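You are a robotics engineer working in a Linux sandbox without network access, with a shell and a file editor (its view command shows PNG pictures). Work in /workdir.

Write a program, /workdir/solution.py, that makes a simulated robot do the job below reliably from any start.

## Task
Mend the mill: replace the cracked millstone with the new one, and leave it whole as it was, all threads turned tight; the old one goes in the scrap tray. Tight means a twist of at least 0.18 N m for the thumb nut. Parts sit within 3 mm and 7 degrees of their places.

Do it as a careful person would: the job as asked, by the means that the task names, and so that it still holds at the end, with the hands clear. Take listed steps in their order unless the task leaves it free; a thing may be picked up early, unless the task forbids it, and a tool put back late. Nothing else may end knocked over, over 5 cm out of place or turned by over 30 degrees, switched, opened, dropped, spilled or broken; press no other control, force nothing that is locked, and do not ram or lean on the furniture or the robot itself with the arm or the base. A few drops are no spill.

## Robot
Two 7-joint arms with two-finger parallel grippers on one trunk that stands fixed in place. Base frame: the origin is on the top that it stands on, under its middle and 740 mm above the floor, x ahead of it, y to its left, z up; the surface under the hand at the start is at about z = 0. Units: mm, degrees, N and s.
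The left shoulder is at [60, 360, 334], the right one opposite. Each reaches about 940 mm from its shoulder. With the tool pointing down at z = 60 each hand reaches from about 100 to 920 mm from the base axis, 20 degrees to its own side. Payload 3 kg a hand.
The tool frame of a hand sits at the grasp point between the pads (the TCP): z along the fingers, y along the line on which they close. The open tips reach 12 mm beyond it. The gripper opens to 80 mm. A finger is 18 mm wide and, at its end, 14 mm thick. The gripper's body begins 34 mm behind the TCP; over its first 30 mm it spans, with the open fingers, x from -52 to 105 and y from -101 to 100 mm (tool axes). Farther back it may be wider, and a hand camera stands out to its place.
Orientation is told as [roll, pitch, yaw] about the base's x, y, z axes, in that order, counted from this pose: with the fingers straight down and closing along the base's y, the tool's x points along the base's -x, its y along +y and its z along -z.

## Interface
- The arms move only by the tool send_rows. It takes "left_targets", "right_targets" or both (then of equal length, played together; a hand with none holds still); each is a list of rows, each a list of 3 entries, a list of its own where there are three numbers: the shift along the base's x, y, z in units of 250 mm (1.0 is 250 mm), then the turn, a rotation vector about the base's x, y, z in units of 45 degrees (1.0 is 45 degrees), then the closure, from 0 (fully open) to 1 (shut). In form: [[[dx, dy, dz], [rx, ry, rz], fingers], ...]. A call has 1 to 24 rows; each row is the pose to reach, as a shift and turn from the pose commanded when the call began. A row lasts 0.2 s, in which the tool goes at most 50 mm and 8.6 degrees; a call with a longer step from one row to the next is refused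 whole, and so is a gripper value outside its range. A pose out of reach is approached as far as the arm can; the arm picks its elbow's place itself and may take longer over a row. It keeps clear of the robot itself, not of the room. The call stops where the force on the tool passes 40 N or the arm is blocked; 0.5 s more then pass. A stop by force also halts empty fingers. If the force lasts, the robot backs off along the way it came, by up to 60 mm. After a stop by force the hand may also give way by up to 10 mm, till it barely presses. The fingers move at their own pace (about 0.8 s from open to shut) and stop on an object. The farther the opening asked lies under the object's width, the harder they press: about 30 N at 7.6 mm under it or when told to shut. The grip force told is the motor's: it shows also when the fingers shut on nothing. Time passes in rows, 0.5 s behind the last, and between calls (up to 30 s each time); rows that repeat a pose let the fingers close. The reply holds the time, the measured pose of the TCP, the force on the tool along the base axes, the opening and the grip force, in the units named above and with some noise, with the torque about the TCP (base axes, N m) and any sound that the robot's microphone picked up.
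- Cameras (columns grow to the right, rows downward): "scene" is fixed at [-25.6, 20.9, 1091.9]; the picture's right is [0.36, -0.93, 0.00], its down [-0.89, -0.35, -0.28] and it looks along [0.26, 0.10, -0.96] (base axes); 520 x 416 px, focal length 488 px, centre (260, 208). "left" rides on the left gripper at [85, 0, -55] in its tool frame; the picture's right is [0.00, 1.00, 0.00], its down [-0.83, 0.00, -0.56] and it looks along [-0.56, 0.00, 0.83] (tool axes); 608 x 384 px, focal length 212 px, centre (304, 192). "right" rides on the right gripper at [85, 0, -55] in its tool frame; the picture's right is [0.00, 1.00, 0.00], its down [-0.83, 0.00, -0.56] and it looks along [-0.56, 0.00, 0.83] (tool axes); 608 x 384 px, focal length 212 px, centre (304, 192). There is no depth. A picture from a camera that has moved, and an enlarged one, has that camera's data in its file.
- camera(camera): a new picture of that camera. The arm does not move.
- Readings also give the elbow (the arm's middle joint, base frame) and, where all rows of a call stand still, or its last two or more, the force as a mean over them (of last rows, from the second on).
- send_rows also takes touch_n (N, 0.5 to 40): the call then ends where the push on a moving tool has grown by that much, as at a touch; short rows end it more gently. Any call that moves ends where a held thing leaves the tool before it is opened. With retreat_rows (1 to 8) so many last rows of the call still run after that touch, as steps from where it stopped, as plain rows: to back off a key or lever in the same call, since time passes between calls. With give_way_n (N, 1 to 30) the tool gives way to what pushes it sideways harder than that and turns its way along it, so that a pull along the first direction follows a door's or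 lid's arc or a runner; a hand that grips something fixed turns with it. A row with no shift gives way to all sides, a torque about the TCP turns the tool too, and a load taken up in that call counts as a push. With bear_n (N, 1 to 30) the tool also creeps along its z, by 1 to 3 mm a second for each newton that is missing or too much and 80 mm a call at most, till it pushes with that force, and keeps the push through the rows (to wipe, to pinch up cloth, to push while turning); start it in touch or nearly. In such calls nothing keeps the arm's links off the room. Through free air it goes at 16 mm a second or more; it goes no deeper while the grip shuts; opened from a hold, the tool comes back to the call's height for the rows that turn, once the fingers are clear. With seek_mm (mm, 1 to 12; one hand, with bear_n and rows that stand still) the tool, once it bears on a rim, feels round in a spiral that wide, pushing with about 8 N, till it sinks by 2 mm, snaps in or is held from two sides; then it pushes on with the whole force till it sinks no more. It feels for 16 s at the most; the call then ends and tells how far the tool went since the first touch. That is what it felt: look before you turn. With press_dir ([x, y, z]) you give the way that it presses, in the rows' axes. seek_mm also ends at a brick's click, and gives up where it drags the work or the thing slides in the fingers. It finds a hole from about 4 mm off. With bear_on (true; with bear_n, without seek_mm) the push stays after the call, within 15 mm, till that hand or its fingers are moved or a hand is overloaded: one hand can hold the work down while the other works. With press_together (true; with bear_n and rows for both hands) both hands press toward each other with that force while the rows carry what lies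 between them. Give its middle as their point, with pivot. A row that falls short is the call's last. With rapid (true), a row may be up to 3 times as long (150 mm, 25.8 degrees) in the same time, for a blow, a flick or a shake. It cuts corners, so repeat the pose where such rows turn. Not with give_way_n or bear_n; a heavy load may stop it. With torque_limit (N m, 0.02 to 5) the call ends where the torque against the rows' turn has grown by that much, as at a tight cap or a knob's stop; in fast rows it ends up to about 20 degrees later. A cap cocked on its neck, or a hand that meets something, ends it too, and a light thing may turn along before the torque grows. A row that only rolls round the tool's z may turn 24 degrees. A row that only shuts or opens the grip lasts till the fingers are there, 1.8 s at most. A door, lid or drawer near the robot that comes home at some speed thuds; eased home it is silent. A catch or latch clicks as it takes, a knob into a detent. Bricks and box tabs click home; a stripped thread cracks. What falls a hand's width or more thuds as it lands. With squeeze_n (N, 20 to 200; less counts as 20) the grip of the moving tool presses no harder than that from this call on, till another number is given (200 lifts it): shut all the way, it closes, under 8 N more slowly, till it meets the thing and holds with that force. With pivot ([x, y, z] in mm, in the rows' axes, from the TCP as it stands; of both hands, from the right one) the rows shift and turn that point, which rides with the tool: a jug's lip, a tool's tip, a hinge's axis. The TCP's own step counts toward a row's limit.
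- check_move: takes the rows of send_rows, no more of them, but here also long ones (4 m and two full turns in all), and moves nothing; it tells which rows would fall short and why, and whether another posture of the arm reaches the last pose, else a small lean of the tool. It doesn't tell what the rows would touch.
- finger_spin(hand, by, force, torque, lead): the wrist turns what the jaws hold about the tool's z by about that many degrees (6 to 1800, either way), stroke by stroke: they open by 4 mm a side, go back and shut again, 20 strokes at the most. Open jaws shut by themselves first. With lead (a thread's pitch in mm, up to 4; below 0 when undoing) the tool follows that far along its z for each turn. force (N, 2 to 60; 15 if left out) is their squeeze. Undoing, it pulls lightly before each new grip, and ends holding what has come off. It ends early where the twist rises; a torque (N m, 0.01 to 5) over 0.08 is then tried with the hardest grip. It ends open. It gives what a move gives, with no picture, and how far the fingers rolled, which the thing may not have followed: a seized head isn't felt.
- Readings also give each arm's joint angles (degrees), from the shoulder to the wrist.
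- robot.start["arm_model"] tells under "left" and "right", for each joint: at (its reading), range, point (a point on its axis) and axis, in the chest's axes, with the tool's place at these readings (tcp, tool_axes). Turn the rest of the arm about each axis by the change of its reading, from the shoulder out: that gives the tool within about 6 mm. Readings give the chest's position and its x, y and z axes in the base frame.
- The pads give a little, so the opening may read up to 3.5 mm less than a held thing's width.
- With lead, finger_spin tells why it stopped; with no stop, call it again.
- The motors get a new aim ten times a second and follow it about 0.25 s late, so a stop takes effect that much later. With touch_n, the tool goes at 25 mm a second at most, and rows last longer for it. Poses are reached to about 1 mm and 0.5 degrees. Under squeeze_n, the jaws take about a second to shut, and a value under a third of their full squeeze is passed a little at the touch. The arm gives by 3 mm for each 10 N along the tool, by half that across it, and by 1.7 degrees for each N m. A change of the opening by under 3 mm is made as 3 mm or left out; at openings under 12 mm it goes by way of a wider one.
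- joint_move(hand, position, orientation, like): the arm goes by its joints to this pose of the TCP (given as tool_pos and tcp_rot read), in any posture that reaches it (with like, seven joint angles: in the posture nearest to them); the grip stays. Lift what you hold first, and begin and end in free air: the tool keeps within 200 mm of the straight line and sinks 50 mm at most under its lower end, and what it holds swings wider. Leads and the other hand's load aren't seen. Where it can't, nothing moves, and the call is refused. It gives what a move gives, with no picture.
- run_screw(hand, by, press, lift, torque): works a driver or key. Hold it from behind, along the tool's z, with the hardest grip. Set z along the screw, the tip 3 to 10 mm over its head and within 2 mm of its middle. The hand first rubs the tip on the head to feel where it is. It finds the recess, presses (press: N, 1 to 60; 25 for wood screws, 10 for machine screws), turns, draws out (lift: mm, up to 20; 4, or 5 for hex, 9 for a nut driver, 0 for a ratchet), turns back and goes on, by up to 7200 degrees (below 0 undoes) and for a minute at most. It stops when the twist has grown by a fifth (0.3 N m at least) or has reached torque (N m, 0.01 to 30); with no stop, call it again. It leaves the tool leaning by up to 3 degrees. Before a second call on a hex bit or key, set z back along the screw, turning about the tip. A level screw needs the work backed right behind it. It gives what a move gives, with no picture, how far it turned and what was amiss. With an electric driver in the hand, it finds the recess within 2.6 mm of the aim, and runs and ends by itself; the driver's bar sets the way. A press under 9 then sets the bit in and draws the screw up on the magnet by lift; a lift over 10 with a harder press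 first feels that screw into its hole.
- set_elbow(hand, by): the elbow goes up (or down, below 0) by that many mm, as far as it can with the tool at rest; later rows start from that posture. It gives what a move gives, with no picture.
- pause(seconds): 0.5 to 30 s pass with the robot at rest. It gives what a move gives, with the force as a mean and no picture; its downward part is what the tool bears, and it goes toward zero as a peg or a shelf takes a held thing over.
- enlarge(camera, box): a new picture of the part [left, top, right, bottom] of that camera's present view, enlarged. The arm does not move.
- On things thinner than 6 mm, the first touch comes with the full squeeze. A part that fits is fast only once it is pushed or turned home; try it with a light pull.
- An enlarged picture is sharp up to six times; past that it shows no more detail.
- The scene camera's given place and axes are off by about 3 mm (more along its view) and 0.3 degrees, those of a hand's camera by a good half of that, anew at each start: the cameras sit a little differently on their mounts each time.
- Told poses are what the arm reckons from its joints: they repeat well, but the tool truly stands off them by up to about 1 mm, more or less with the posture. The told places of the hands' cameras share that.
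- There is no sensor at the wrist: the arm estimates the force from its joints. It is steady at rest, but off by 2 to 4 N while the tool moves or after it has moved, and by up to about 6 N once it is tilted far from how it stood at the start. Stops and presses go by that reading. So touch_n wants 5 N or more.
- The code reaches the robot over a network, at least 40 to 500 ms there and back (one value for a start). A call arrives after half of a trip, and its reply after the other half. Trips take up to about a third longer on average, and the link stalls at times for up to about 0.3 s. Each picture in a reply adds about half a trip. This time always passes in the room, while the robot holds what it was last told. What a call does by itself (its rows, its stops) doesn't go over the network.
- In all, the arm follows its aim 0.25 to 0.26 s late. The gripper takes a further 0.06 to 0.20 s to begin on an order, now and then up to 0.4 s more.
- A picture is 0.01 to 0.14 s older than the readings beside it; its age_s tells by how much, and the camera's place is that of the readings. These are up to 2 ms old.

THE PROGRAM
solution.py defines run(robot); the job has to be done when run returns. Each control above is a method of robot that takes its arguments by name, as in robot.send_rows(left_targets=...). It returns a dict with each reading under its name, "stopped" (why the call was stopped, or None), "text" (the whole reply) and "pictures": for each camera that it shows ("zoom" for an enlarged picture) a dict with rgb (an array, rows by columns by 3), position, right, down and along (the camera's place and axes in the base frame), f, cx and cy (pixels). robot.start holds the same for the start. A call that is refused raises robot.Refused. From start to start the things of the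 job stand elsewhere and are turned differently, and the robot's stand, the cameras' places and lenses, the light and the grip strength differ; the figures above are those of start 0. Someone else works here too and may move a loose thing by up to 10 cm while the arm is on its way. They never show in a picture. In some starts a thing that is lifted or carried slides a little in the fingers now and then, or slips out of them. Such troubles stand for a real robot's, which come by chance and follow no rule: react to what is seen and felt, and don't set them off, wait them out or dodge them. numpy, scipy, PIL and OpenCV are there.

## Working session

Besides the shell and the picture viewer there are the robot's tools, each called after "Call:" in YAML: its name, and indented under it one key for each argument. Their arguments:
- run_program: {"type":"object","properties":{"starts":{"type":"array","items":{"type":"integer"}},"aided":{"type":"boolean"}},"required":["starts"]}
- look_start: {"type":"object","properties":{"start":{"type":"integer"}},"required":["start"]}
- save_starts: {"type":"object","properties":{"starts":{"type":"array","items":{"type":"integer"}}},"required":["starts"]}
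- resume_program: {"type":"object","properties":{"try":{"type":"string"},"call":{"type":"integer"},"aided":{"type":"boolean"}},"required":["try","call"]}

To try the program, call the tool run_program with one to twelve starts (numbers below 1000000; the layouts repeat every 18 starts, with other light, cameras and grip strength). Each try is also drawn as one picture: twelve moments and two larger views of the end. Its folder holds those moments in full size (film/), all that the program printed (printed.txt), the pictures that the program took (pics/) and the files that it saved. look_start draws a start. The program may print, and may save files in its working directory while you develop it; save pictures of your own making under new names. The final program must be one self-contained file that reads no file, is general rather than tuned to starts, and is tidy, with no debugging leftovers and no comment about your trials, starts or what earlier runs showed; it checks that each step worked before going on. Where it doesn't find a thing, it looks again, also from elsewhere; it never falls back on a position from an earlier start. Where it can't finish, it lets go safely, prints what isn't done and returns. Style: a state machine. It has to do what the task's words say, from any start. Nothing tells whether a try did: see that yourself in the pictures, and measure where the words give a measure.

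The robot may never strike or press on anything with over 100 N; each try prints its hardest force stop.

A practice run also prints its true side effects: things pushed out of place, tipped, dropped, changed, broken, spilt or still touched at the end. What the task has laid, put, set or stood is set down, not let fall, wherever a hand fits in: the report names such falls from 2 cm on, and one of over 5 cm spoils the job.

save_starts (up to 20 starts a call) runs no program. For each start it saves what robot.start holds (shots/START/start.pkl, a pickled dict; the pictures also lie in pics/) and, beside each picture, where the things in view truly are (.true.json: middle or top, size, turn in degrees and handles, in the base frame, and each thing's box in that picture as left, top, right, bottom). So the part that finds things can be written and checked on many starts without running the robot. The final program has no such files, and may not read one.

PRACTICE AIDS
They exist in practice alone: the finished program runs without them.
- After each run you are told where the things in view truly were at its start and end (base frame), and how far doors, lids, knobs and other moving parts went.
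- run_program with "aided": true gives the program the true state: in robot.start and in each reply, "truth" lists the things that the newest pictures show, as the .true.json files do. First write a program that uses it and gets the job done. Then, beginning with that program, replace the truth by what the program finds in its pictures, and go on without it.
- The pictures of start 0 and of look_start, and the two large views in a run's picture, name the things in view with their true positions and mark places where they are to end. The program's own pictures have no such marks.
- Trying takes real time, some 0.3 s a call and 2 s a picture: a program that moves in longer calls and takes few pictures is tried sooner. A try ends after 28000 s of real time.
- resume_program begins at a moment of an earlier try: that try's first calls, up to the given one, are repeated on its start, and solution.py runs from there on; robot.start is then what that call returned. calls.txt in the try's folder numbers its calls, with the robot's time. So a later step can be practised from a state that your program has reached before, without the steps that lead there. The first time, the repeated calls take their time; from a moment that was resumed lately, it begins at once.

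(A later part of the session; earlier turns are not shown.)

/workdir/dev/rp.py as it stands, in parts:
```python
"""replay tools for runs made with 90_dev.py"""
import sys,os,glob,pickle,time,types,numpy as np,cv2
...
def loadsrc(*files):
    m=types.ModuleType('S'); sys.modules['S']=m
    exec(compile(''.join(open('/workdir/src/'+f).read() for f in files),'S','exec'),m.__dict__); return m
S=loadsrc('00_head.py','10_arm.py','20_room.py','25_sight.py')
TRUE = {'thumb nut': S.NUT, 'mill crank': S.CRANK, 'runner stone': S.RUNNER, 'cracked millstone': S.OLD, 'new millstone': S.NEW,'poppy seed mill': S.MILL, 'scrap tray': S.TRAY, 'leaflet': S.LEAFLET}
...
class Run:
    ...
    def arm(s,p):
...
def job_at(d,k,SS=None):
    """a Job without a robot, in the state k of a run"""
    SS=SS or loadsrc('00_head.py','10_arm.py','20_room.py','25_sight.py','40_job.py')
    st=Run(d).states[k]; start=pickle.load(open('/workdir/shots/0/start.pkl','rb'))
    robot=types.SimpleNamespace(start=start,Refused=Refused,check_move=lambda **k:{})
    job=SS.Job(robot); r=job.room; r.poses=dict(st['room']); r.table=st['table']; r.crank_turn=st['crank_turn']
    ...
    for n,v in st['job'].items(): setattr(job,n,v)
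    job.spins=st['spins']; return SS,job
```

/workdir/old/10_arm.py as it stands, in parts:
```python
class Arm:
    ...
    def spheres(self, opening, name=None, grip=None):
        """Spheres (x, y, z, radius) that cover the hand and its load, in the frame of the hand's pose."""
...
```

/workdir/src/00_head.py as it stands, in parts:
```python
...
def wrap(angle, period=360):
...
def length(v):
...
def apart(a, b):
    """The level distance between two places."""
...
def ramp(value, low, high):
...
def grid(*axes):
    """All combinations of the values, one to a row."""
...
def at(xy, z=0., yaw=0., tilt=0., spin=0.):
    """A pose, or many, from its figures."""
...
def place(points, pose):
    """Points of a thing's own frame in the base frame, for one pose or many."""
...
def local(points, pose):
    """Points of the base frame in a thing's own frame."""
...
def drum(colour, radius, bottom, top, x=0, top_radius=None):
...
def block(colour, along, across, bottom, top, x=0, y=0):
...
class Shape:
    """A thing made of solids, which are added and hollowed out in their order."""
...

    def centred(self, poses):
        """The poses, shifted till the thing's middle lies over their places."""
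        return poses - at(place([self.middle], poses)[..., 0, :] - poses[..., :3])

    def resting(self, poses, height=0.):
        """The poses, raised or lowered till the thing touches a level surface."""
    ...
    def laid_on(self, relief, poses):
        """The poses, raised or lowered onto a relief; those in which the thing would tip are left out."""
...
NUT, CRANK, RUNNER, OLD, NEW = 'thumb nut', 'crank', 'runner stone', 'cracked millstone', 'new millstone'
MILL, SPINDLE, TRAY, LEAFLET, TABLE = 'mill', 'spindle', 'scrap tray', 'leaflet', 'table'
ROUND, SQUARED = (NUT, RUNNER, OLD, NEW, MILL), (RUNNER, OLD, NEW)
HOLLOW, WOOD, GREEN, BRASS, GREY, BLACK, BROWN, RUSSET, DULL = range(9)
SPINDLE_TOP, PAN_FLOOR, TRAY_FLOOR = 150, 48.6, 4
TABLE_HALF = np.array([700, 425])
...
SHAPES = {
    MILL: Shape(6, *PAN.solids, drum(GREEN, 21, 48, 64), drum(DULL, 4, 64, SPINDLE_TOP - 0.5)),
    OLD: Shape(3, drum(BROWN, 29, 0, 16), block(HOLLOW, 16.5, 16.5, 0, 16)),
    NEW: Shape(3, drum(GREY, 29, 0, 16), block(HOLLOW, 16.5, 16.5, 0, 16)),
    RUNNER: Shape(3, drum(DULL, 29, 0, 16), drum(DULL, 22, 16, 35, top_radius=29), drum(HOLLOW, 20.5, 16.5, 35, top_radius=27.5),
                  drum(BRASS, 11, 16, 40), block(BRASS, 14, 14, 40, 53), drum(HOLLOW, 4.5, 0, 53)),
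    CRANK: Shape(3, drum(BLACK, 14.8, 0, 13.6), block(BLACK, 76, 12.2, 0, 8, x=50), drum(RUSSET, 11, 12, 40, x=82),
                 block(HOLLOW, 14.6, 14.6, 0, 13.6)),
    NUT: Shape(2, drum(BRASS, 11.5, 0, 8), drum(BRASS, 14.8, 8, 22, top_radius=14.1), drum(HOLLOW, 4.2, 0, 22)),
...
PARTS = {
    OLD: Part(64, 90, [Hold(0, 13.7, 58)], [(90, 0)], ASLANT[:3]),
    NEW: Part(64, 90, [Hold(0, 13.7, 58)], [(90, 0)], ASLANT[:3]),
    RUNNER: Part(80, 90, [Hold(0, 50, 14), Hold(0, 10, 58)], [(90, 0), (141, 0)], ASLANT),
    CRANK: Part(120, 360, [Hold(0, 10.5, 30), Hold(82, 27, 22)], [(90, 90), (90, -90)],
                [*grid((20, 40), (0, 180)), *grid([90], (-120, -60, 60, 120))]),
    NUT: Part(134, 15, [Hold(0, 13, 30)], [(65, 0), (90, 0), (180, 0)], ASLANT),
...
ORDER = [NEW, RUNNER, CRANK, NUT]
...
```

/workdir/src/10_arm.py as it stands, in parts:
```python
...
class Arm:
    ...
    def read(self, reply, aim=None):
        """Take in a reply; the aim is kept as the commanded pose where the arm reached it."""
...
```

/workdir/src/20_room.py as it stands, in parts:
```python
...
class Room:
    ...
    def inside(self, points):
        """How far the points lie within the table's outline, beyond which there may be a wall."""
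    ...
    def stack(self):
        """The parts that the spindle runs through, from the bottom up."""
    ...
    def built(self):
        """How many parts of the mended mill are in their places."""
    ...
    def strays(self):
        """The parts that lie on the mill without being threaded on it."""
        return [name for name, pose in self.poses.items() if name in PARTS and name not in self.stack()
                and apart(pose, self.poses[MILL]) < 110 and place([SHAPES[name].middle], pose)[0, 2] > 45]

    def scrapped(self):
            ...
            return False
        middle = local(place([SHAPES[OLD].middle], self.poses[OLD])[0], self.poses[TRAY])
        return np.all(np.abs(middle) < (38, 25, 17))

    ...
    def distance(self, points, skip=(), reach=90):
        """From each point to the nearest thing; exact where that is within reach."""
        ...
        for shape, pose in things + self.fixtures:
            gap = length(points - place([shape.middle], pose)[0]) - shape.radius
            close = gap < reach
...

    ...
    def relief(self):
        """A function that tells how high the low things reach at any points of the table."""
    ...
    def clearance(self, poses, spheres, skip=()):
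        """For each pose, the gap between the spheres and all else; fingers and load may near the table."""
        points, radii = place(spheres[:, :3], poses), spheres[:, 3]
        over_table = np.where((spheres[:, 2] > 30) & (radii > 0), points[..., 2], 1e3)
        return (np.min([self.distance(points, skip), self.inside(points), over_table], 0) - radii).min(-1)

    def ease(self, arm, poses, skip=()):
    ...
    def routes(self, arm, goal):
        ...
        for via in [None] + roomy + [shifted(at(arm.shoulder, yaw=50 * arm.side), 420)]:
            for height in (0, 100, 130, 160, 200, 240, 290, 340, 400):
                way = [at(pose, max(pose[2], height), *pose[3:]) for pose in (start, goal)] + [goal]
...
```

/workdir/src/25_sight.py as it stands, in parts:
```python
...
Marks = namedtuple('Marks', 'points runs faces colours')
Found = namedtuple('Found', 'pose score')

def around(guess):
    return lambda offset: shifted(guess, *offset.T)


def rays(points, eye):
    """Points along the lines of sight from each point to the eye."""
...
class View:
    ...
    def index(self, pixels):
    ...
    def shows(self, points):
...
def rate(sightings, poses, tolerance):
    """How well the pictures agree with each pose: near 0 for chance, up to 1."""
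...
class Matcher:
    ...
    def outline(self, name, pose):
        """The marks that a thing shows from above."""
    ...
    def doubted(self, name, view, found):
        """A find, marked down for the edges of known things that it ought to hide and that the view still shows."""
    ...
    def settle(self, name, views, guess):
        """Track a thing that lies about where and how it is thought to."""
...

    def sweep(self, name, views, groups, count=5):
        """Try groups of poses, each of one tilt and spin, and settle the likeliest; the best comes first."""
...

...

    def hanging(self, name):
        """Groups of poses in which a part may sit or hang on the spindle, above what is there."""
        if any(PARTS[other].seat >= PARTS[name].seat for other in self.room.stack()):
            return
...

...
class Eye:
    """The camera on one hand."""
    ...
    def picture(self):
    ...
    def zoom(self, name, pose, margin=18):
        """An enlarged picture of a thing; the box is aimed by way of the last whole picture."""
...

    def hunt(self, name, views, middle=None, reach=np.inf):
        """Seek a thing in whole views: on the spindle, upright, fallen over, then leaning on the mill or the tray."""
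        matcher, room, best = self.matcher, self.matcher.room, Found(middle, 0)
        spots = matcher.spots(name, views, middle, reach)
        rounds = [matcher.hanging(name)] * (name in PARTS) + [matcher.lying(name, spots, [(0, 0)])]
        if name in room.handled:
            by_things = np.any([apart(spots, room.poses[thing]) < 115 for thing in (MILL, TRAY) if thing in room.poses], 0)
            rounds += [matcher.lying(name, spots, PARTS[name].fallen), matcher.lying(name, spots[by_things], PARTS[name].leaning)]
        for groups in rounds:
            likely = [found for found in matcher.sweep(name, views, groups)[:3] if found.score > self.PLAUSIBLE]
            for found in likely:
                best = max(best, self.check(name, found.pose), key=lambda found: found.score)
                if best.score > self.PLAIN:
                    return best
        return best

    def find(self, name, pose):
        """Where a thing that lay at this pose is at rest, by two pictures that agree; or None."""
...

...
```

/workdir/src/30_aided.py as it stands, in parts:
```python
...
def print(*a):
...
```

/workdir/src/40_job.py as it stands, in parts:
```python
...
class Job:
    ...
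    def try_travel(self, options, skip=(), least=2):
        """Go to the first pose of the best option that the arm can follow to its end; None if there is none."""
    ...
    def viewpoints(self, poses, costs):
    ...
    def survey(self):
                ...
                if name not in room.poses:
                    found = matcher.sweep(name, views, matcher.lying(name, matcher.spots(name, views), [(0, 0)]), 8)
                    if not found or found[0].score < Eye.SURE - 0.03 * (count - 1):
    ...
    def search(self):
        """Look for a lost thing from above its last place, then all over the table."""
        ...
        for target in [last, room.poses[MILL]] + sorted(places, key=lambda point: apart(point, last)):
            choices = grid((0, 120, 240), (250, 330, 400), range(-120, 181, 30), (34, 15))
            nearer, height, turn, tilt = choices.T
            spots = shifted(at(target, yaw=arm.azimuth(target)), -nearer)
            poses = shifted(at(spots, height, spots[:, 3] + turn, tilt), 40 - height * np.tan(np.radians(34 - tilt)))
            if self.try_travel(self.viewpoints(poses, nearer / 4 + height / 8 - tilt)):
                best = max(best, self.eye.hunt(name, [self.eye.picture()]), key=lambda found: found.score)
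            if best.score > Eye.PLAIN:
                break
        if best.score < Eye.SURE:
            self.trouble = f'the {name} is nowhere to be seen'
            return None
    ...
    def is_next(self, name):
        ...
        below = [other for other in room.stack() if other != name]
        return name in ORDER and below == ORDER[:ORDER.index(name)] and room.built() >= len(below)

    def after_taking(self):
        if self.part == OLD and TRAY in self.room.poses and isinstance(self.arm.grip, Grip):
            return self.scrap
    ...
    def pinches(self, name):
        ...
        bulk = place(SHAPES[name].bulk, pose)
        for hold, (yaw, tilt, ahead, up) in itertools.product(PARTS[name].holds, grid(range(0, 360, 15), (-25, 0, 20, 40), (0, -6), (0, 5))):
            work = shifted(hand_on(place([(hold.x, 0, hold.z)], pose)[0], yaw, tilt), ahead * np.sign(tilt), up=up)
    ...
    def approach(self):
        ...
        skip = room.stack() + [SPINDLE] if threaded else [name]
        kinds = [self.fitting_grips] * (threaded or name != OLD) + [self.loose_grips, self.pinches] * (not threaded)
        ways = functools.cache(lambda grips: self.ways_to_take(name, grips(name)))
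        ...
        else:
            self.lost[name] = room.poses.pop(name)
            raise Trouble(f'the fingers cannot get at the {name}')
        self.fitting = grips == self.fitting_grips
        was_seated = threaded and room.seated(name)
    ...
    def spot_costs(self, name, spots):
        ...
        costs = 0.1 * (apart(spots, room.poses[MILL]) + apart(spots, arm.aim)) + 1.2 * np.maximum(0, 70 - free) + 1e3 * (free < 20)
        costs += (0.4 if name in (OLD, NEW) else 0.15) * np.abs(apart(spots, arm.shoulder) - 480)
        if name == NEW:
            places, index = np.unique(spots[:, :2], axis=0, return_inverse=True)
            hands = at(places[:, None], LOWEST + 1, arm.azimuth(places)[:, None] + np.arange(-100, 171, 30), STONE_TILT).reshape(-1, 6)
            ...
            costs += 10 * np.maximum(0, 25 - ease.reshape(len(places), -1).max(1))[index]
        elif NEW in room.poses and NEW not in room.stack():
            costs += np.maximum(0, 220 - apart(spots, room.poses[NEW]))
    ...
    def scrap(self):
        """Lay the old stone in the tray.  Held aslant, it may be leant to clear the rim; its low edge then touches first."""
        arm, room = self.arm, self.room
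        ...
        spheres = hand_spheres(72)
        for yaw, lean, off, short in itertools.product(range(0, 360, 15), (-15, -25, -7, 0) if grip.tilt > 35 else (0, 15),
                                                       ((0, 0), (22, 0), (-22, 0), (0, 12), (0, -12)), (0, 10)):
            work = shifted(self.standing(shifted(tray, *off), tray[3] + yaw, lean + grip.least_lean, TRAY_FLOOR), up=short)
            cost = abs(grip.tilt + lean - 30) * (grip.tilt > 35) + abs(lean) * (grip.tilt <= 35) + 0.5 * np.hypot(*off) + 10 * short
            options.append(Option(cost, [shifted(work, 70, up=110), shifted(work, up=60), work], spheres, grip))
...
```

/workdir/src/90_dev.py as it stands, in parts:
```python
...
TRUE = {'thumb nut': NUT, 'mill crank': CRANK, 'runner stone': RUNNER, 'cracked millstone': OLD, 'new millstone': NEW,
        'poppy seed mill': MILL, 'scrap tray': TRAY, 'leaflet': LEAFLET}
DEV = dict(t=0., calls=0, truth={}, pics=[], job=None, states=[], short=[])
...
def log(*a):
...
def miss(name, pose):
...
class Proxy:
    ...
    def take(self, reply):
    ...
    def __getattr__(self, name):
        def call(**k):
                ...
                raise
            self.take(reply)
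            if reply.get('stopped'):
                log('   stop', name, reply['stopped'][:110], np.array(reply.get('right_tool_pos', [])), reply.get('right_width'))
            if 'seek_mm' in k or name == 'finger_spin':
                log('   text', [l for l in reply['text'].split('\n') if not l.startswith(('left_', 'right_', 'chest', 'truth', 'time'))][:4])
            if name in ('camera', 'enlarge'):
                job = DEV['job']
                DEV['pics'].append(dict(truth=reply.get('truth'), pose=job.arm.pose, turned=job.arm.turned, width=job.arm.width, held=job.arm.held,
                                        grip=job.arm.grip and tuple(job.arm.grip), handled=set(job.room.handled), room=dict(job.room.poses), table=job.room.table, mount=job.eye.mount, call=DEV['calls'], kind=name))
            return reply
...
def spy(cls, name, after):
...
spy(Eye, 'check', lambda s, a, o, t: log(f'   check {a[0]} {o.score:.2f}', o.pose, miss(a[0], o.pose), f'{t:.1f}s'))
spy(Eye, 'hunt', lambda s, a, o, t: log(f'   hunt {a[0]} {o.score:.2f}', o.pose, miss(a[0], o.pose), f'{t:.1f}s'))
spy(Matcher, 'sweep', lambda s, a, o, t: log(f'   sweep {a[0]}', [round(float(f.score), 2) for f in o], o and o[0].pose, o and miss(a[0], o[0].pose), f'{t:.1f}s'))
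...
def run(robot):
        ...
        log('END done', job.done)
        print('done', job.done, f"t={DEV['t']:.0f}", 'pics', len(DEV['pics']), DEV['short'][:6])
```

```bash
cd /workdir && cat > dev/ed.py <<'E'
def sub(f,a,b):
    s=open('/workdir/src/'+f).read(); assert s.count(a)==1,(f,a,s.count(a)); open('/workdir/src/'+f,'w').write(s.replace(a,b))
def span(f,a,b,new):
    s=open('/workdir/src/'+f).read(); i=s.index(a); j=s.index(b,i+1) if b else len(s); open('/workdir/src/'+f,'w').write(s[:i]+new+s[j:])
H,A,R,V,J,D='00_head.py','10_arm.py','20_room.py','25_sight.py','40_job.py','90_dev.py'
E
PYTHONPATH=dev python - <<'E'
from ed import *
sub(H,'''    CRANK: Shape(3, drum(BLACK, 14.8, 0, 13.6), block(BLACK, 76, 12.2, 0, 8, x=50), drum(RUSSET, 11, 12, 40, x=82),
                 block(HOLLOW, 14.6, 14.6, 0, 13.6)),''','''    CRANK: Shape(3, drum(BLACK, 14.8, 0, 13.6), block(BLACK, 78, 12.2, 0, 8, x=51), block(HOLLOW, 14.6, 14.6, 0, 13.6),
                 drum(RUSSET, 4, 8, 19, x=82, top_radius=10.4), drum(RUSSET, 11, 19, 40, x=82)),''')
sub(H,'''    def centred(self, poses):
        """The poses, shifted till the thing's middle lies over their places."""
        return poses - at(place([self.middle], poses)[..., 0, :] - poses[..., :3])
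''','''    def centre(self, poses):
        return place([self.middle], poses)[..., 0, :]

    def centred(self, poses):
        """The poses, shifted till the thing's middle lies over their places."""
        return poses - at(self.centre(poses) - poses[..., :3])
''')
sub(H,"[*grid((20, 40), (0, 180)), *grid([90], (-120, -60, 60, 120))]","[*grid((20, 40, 160), (0, 180)), *grid([90], (-120, -60, 60, 120))]")
sub(R,"place([SHAPES[name].middle], pose)[0, 2] > 45","SHAPES[name].centre(pose)[2] > 45")
sub(R,"place([SHAPES[OLD].middle], self.poses[OLD])[0]","SHAPES[OLD].centre(self.poses[OLD])")
sub(R,"place([shape.middle], pose)[0])","shape.centre(pose))")
sub(R,'''        """For each pose, the gap between the spheres and all else; fingers and load may near the table."""
        points, radii = place(spheres[:, :3], poses), spheres[:, 3]
        over_table = np.where((spheres[:, 2] > 30) & (radii > 0), points[..., 2], 1e3)
        return (np.min([self.distance(points, skip), self.inside(points), over_table], 0) - radii).min(-1)
''','''        """For each pose, the gap between the spheres and all else; fingers and load may near the table and pass its edge."""
        points, radii = place(spheres[:, :3], poses), spheres[:, 3]
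        body = (spheres[:, 2] > 30) & (radii > 0)
        gaps = [self.distance(points, skip), self.inside(points) + np.where(body, 8, 25), np.where(body, points[..., 2], 1e3)]
        return (np.min(gaps, 0) - radii).min(-1)
''')
sub(R,"for height in (0, 100, 130, 160, 200, 240, 290, 340, 400):","for height in sorted((0, start[2], goal[2], 100, 130, 160, 200, 240, 290, 340, 400)):")
span(V,"    def sweep(self","    def hanging(self",'''    def sweep(self, name, views, groups, count=5, turn=45):
        """Try groups of poses, each of one tilt and spin, and settle the likeliest that differ in place or by a turn."""
        shape, scores, best = SHAPES[name], [], []
        groups = [poses for poses in groups if len(poses)]
        if not groups:
            return []
        for poses in groups:
            marks = Marks(*(part[::len(part) // 60 + 1] for part in self.outline(name, poses[0])))
            scores.append(rate([(view, marks) for view in views], poses, shape.spacing / 2 + 1))
        poses, scores = np.vstack(groups), np.concatenate(scores)
        centres = shape.centre(poses)
        while len(best) < count and scores.max() > 0:
            k = np.argmax(scores)
            scores[(apart(centres, centres[k]) < min(shape.radius / 2, 45)) & (np.abs(wrap(poses - poses[k])[:, 3:]).max(1) < turn)] = 0
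            best.append(self.settle(name, views, poses[k]))
        return sorted(best, key=lambda found: -found.score)

    def spots(self, name, views, middle=None, reach=np.inf):
        """The places within reach of a middle that lie open to the views, with something other than bare table there."""
        room, step = self.room, SHAPES[name].spacing + 2
        spots = at(grid(np.arange(-300, 900, step), np.arange(-800, 800, step)), 15)[:, :3]
        spots = spots[(room.inside(spots) > -15) & (middle is None or apart(spots, middle) < reach)]
        tops, wanted = spots + room.relief()(spots)[:, None] * (0, 0, 1), np.zeros(len(spots), bool)
        for view in views:
            busy = view.busy(tops) & ~wanted
            wanted[busy] = room.distance(rays(tops[busy], view.position)[:, 20::2], reach=0).min(1) > 0
        return spots[wanted]

    def lying(self, name, spots, stances, relief=None):
        """For each stance, the poses in which the thing may rest at the spots: on a relief, or else on the table."""
        shape = SHAPES[name]
        for tilt, spin in stances:
            yaws = np.arange(0, 180 if name == TRAY else 360, np.clip(1000 / shape.radius, 5, 20))
            group = []
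            for yaw in [0] if name in ROUND and tilt % 180 == 0 else yaws:
                poses = shape.resting(shape.centred(at((0, 0), 0, yaw, tilt, spin))) + at(spots)
                group.append(shape.laid_on(relief, poses) if relief else poses)
            yield np.vstack(group)

    def ways_to_lie(self, name, spots):
        """Rounds of groups of poses: on the spindle, on the table and, for a part that may have fallen, on or by other things."""
        room, gaps = self.room, self.room.distance(spots)
        if name not in room.handled:
            return [self.hanging(name), self.lying(name, spots[gaps > 8], [(0, 0)])]
        stances, near = [(0, 0), *PARTS[name].fallen], gaps < SHAPES[name].radius
        by_things = spots[(near | (room.relief()(spots) > 0)) & (apart(spots, room.poses[MILL]) > 15)]
        return [self.hanging(name), self.lying(name, spots[~near], stances),
                self.lying(name, by_things, [*stances, *PARTS[name].leaning], room.relief())]

    def identify(self, name, view, guess):
        """Tell from a close view how a thing lies that seems to be at about a pose; what is half out of view counts less."""
        shape, finds = SHAPES[name], [self.settle(name, [view], guess)]
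        if name in self.room.handled:
            spots = self.spots(name, [view], shape.centre(guess), 0.7 * shape.radius)
            finds += self.sweep(name, [view], itertools.chain(*self.ways_to_lie(name, spots)), 8)[:4]
        finds = [self.doubted(name, view, found) for found in finds]
        return best_of(Found(pose, score * ramp(view.shows(place(shape.hull, pose)).mean(), 0.1, 0.8)) for pose, score in finds)

''')
sub(V,"        if any(PARTS[other].seat >= PARTS[name].seat for other in self.room.stack()):","        if name not in PARTS or any(PARTS[other].seat >= PARTS[name].seat for other in self.room.stack()):")
sub(V,'''def around(guess):''','''def best_of(finds):
    return max(finds, key=lambda found: found.score)


def around(guess):''')
span(V,"    def hunt(self","    def find(self",'''    def hunt(self, name, views, middle=None, reach=np.inf):
        """Seek a thing in whole views, and look closely at the likeliest places."""
        matcher, shape, best, seen = self.matcher, SHAPES[name], Found(middle, 0), []
        handled = name in matcher.room.handled
        for groups in matcher.ways_to_lie(name, matcher.spots(name, views, middle, reach)):
            for pose, score in matcher.sweep(name, views, groups, 6, 360 if handled else 45)[:3]:
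                if score > self.PLAUSIBLE and not any(length(shape.centre(pose) - centre) < shape.radius / 2 for centre in seen):
                    seen += [shape.centre(pose)] * handled
                    best = best_of([best, matcher.identify(name, self.zoom(name, pose, 18 + handled * shape.radius / 3), pose)])
                if best.score > self.PLAIN:
                    return best
        return best

''')
sub(J,'''                    found = matcher.sweep(name, views, matcher.lying(name, matcher.spots(name, views), [(0, 0)]), 8)''','''                    found = matcher.sweep(name, views, itertools.chain(*matcher.ways_to_lie(name, matcher.spots(name, views))), 8)''')
sub(J,'''            choices = grid((0, 120, 240), (250, 330, 400), range(-120, 181, 30), (34, 15))
            nearer, height, turn, tilt = choices.T
''','''            nearer, height, turn, tilt = grid(range(-240, 241, 120), (250, 330, 400), range(-90, 151, 30), (34, 15)).T
''')
sub(J,'''            if self.try_travel(self.viewpoints(poses, nearer / 4 + height / 8 - tilt)):
                best = max(best, self.eye.hunt(name, [self.eye.picture()]), key=lambda found: found.score)
''','''            roomy = apart(poses, arm.shoulder) > 370
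            if self.try_travel(self.viewpoints(poses[roomy], (np.abs(nearer) / 4 + height / 8 - tilt)[roomy])):
                pose, score = self.eye.hunt(name, [self.eye.picture()])
                if score > Eye.SURE:
                    best = best_of([best, Found(pose, score + 0.03 - apart(pose, last) / 8e3)])
''')
sub(J,"        if best.score < Eye.SURE:\n            self.trouble","        if not best.score:\n            self.trouble")
sub(J,"        return name in ORDER and below == ORDER[:ORDER.index(name)] and room.built() >= len(below)","        return name in ORDER and below == ORDER[:ORDER.index(name)] and room.built() >= len(below) and not room.strays()")
sub(J,"        if self.part == OLD and TRAY in self.room.poses and isinstance(self.arm.grip, Grip):","        if self.fitting and self.part == OLD and TRAY in self.room.poses:")
sub(J,"kinds = [self.fitting_grips] * (threaded or name != OLD) + [self.loose_grips","kinds = [self.fitting_grips] + [self.loose_grips")
sub(J,'''        else:
            self.lost[name] = room.poses.pop(name)
''','''        else:
            if name in room.strays() and room.stack():
                self.part = room.stack()[-1]
                return self.approach
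            self.lost[name] = room.poses.pop(name)
''')
sub(J,"(-25, 0, 20, 40), (0, -6), (0, 5))","(-30, 0, 20, 40), (0, -6), (0, 5))")
sub(J,'''        if name == NEW:
            places''','''        if name in (OLD, NEW):
            places''')
sub(J,"        elif NEW in room.poses and NEW not in room.stack():","        if name != NEW and NEW in room.poses and NEW not in room.stack():")
sub(J,"        costs += (0.4 if name in (OLD, NEW) else 0.15) * np.abs","        costs += (0.4 if name in (OLD, NEW) else 0.15) * np.abs")
sub(J,'''"""Lay the old stone in the tray.  Held aslant, it may be leant to clear the rim; its low edge then touches first."""''','''"""Lay the old stone in the tray.  It is held aslant, and leant to clear the rim; its low edge then touches first."""''')
sub(J,"(-15, -25, -7, 0) if grip.tilt > 35 else (0, 15),","(-15, -25, -7, 0),")
sub(J,"tray[3] + yaw, lean + grip.least_lean, TRAY_FLOOR)","tray[3] + yaw, lean, TRAY_FLOOR)")
sub(J,"cost = abs(grip.tilt + lean - 30) * (grip.tilt > 35) + abs(lean) * (grip.tilt <= 35) + 0.5","cost = abs(lean + 15) + 0.5")
sub(D,"spy(Eye, 'hunt'","spy(Matcher, 'identify', lambda s, a, o, t: log(f'   identify {a[0]} {o.score:.2f}', o.pose, miss(a[0], o.pose), f'{t:.1f}s'))\nspy(Eye, 'hunt'")
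sub(D,'''            self.take(reply)
''','''            self.take(reply)
            if DEV['job'] and DEV['job'].room.table is not None and 'right_elbow' in reply:
                table = DEV['job'].room.table
                side = -np.sign(local(np.zeros(3), table)[1])
                gap = TABLE_HALF[1] - side * local(np.array(reply['right_elbow']), table)[1]
                if gap < DEV.get('gap', 1e3) - 10 or gap < 110:
                    DEV['gap'] = min(gap, DEV.get('gap', 1e3))
                    log('   elbow gap', round(gap), np.array(reply['right_elbow']), np.array(reply['right_joint angles']))
''')
sub(D,"'pics', len(DEV['pics']),","'pics', len(DEV['pics']), 'gap', round(DEV.get('gap', 0)),")
sub(D,"DEV['short'][:6]","[x[:40] for x in DEV['short'][:6]]")
E
cat > dev/t_hunt.py <<'E'
from rp import *
import re
# stage 1 on whole views, stage 2 on the zooms that followed
def centre_true(r,p,n):
    for l in r.P[:p][::-1]:
        for t in l['truth'] or []:
            if TRUE.get(t['name'])==n and 'centre' in t: return np.array(t['centre']),t.get('tilt',0)
for spec in sys.argv[1:]:
    d,lo,hi=spec.split(':'); r=Run(d); L=open(r.d+'/log.txt').read().split('\n'); done=set()
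    for l in L:
        g=re.match(r'\[.*p *(\d+)\]    (sweep|check) (\D*?) [\[\-0]',l)
        if not g or not int(lo)<=int(g[1])<=int(hi) or g[1] in done or g[3] not in S.PARTS: continue
        p,n=int(g[1]),g[3]; m=r.matcher(p); v=r.view(p); sh=S.SHAPES[n]; c,tt=centre_true(r,p,n); t=time.time()
        if n not in m.room.handled or n in m.room.poses: continue
        done.add(g[1])
        if r.P[p-1]['kind']=='camera':
            out=[]
            for groups in m.ways_to_lie(n,m.spots(n,[v])):
                out.append(' '.join(f"{'*'*int(S.length(sh.centre(f.pose)-c)<.7*sh.radius)}{f.score:.2f}" for f in m.sweep(n,[v],groups,6,360)[:3]))
            print(d[4:],p,n[:6],'WHOLE vis',int(v.shows(c[None])[0]),f'tt{tt:.0f}',' | '.join(out),f'{time.time()-t:.0f}s',flush=True)
        elif g[2]=='check':
            pose=np.array(re.findall(r'\[([^\]c]*)\]',l)[0].split(),float); f=m.identify(n,v,pose); e=S.length(sh.centre(f.pose)-c)
            if f.score>.27 or S.length(sh.centre(pose)-c)<.7*sh.radius: print('   ',p,'old',re.search(r' (-?\d\.\d\d) ',l)[1],f'new {f.score:.2f} err {e:.0f} tilt {abs(S.wrap(f.pose[4])):.0f}/{tt:.0f} {time.time()-t:.0f}s',flush=True)
E
cd dev; (python t_hunt.py 025_start44:11:33 025_start65:14:31 025_start62:11:23 > /tmp/o1 2>&1 & python t_hunt.py 025_start64:627:650 025_start68:14:30 024_start38:17:32 > /tmp/o2 2>&1; wait); cat /tmp/o1 /tmp/o2
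```

```text
start44 11 thumb  WHOLE vis 1 tt90  | *0.38 *0.35 0.31 | 0.25 0.24 0.23 7s
    12 old 0.12 new 0.38 err 1 tilt 88/90 1s
    13 old 0.12 new 0.42 err 1 tilt 87/90 1s
    14 old 0.14 new 0.41 err 1 tilt 88/90 1s
    15 old 0.15 new 0.39 err 1 tilt 87/90 1s
    16 old 0.13 new 0.38 err 2 tilt 87/90 1s
    17 old 0.15 new 0.40 err 1 tilt 88/90 1s
start44 21 thumb  WHOLE vis 0 tt90 0.14 | 0.28 0.26 0.23 | 0.24 0.12 0.12 8s
start44 25 thumb  WHOLE vis 1 tt90  | *0.36 *0.24 0.24 | 0.22 0.22 0.15 7s
    26 old 0.14 new 0.28 err 8 tilt 86/90 1s
    27 old 0.14 new 0.24 err 8 tilt 87/90 1s
    28 old 0.15 new 0.30 err 8 tilt 87/90 1s
    29 old 0.18 new 0.28 err 1 tilt 82/90 1s
    30 old 0.17 new 0.25 err 8 tilt 87/90 1s
    31 old 0.19 new 0.28 err 1 tilt 81/90 1s
start44 33 thumb  WHOLE vis 0 tt90  | 0.22 0.21 0.17 | 0.20 0.19 0.11 5s
start65 14 crank WHOLE vis 1 tt90 0.17 0.13 0.13 | *0.27 *0.25 *0.20 | *0.35 0.21 0.17 12s
    16 old 0.18 new 0.44 err 3 tilt 90/90 2s
    17 old 0.18 new 0.47 err 4 tilt 90/90 2s
    18 old 0.39 new 0.44 err 4 tilt 90/90 2s
    19 old 0.25 new 0.48 err 3 tilt 90/90 2s
    20 old 0.22 new 0.43 err 3 tilt 90/90 2s
start65 24 crank WHOLE vis 0 tt90 0.13 0.12 0.12 | 0.17 0.12 0.11 | 0.45 0.38 0.29 15s
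    26 old 0.29 new 0.29 err 384 tilt 86/90 2s
start65 29 crank WHOLE vis 1 tt90 0.22 0.15 0.14 | 0.46 0.40 *0.34 | *0.43 0.19 0.18 12s
    31 old 0.51 new 0.60 err 586 tilt 79/90 1s
start62 11 thumb  WHOLE vis 1 tt0 0.24 | 0.24 0.21 0.19 | *0.59 *0.57 *0.55 6s
    13 old 0.51 new 0.60 err 9 tilt 0/0 1s
    14 old 0.47 new 0.47 err 9 tilt 0/0 1s
    15 old 0.46 new 0.50 err 7 tilt 0/0 1s
start62 17 thumb  WHOLE vis 1 tt0 0.18 | 0.33 0.24 0.20 | *0.59 *0.55 *0.52 7s
    21 old 0.51 new 0.61 err 9 tilt 1/0 1s
    22 old 0.47 new 0.52 err 6 tilt 0/0 1s
start64 628 thumb  WHOLE vis 1 tt90  | *0.33 0.29 *0.20 |  1s
    629 old 0.18 new 0.24 err 8 tilt 73/90 1s
    630 old 0.17 new 0.25 err 8 tilt 72/90 1s
    631 old 0.17 new 0.24 err 8 tilt 73/90 1s
    632 old 0.23 new 0.35 err 2 tilt 96/90 1s
    633 old 0.15 new 0.25 err 8 tilt 67/90 1s
start64 637 thumb  WHOLE vis 1 tt90  | *0.25 *0.21 *0.19 |  1s
start64 647 thumb  WHOLE vis 1 tt90  | *0.20 *0.20 *0.19 |  1s
start68 14 crank WHOLE vis 0 tt140  | 0.40 0.29 0.28 | 0.32 0.09 0.08 3s
    15 old 0.35 new 0.05 err 203 tilt 27/140 1s
    16 old 0.22 new 0.00 err 18 tilt 8/140 0s
    17 old 0.29 new 0.00 err 18 tilt 90/140 0s
start68 18 crank WHOLE vis 0 tt140  | 0.42 0.40 0.35 | 0.40 0.25 0.17 2s
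    20 old 0.13 new 0.00 err 26 tilt 24/140 0s
    21 old 0.32 new 0.08 err 249 tilt 24/140 2s
start68 22 crank WHOLE vis 0 tt140  | 0.40 0.40 0.38 | 0.14 0.09 0.02 2s
start68 30 crank WHOLE vis 0 tt140  | 0.34 0.31 0.31 | 0.21 0.08 0.07 2s
start38 17 runner WHOLE vis 1 tt90 0.11 | *0.29 *0.21 0.20 | 0.38 0.34 0.33 13s
    18 old 0.10 new 0.56 err 2 tilt 90/90 2s
start38 26 runner WHOLE vis 1 tt90 0.20 | *0.35 *0.32 0.23 | 0.38 0.35 0.30 12s
    30 old 0.12 new 0.57 err 2 tilt 90/90 2s
    31 old 0.54 new 0.57 err 3 tilt 90/90 2s
```

```bash
cd /workdir; ls; wc -l src/*.py; cat build.sh; ls runs | tail -30
```

```text
__pycache__
build.sh
dev
m.png
m0.png
m1.png
old
pics
runs
shots
solution.py
src
start0
tab.py
  320 src/00_head.py
  158 src/10_arm.py
  142 src/20_room.py
  418 src/25_sight.py
   89 src/30_aided.py
  597 src/40_job.py
  134 src/90_dev.py
   33 src/95_drop.py
   29 src/probe.py
    9 src/resume.py
 1929 total
#!/bin/sh
# usage: build.sh files...
cd /workdir/src; cat "$@" > ../solution.py; cd ..; python -m py_compile solution.py
021_start48
021_start51
021_start52
021_start53
022_start41
023_start41
024_start27
024_start38
024_start41
024_start44
024_start47
024_start48
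024_start51
024_start54
024_start55
024_start56
024_start57
024_start58
025_start44
025_start59
025_start60
025_start61
025_start62
025_start63
025_start64
025_start65
025_start66
025_start67
025_start68
025_start69
```

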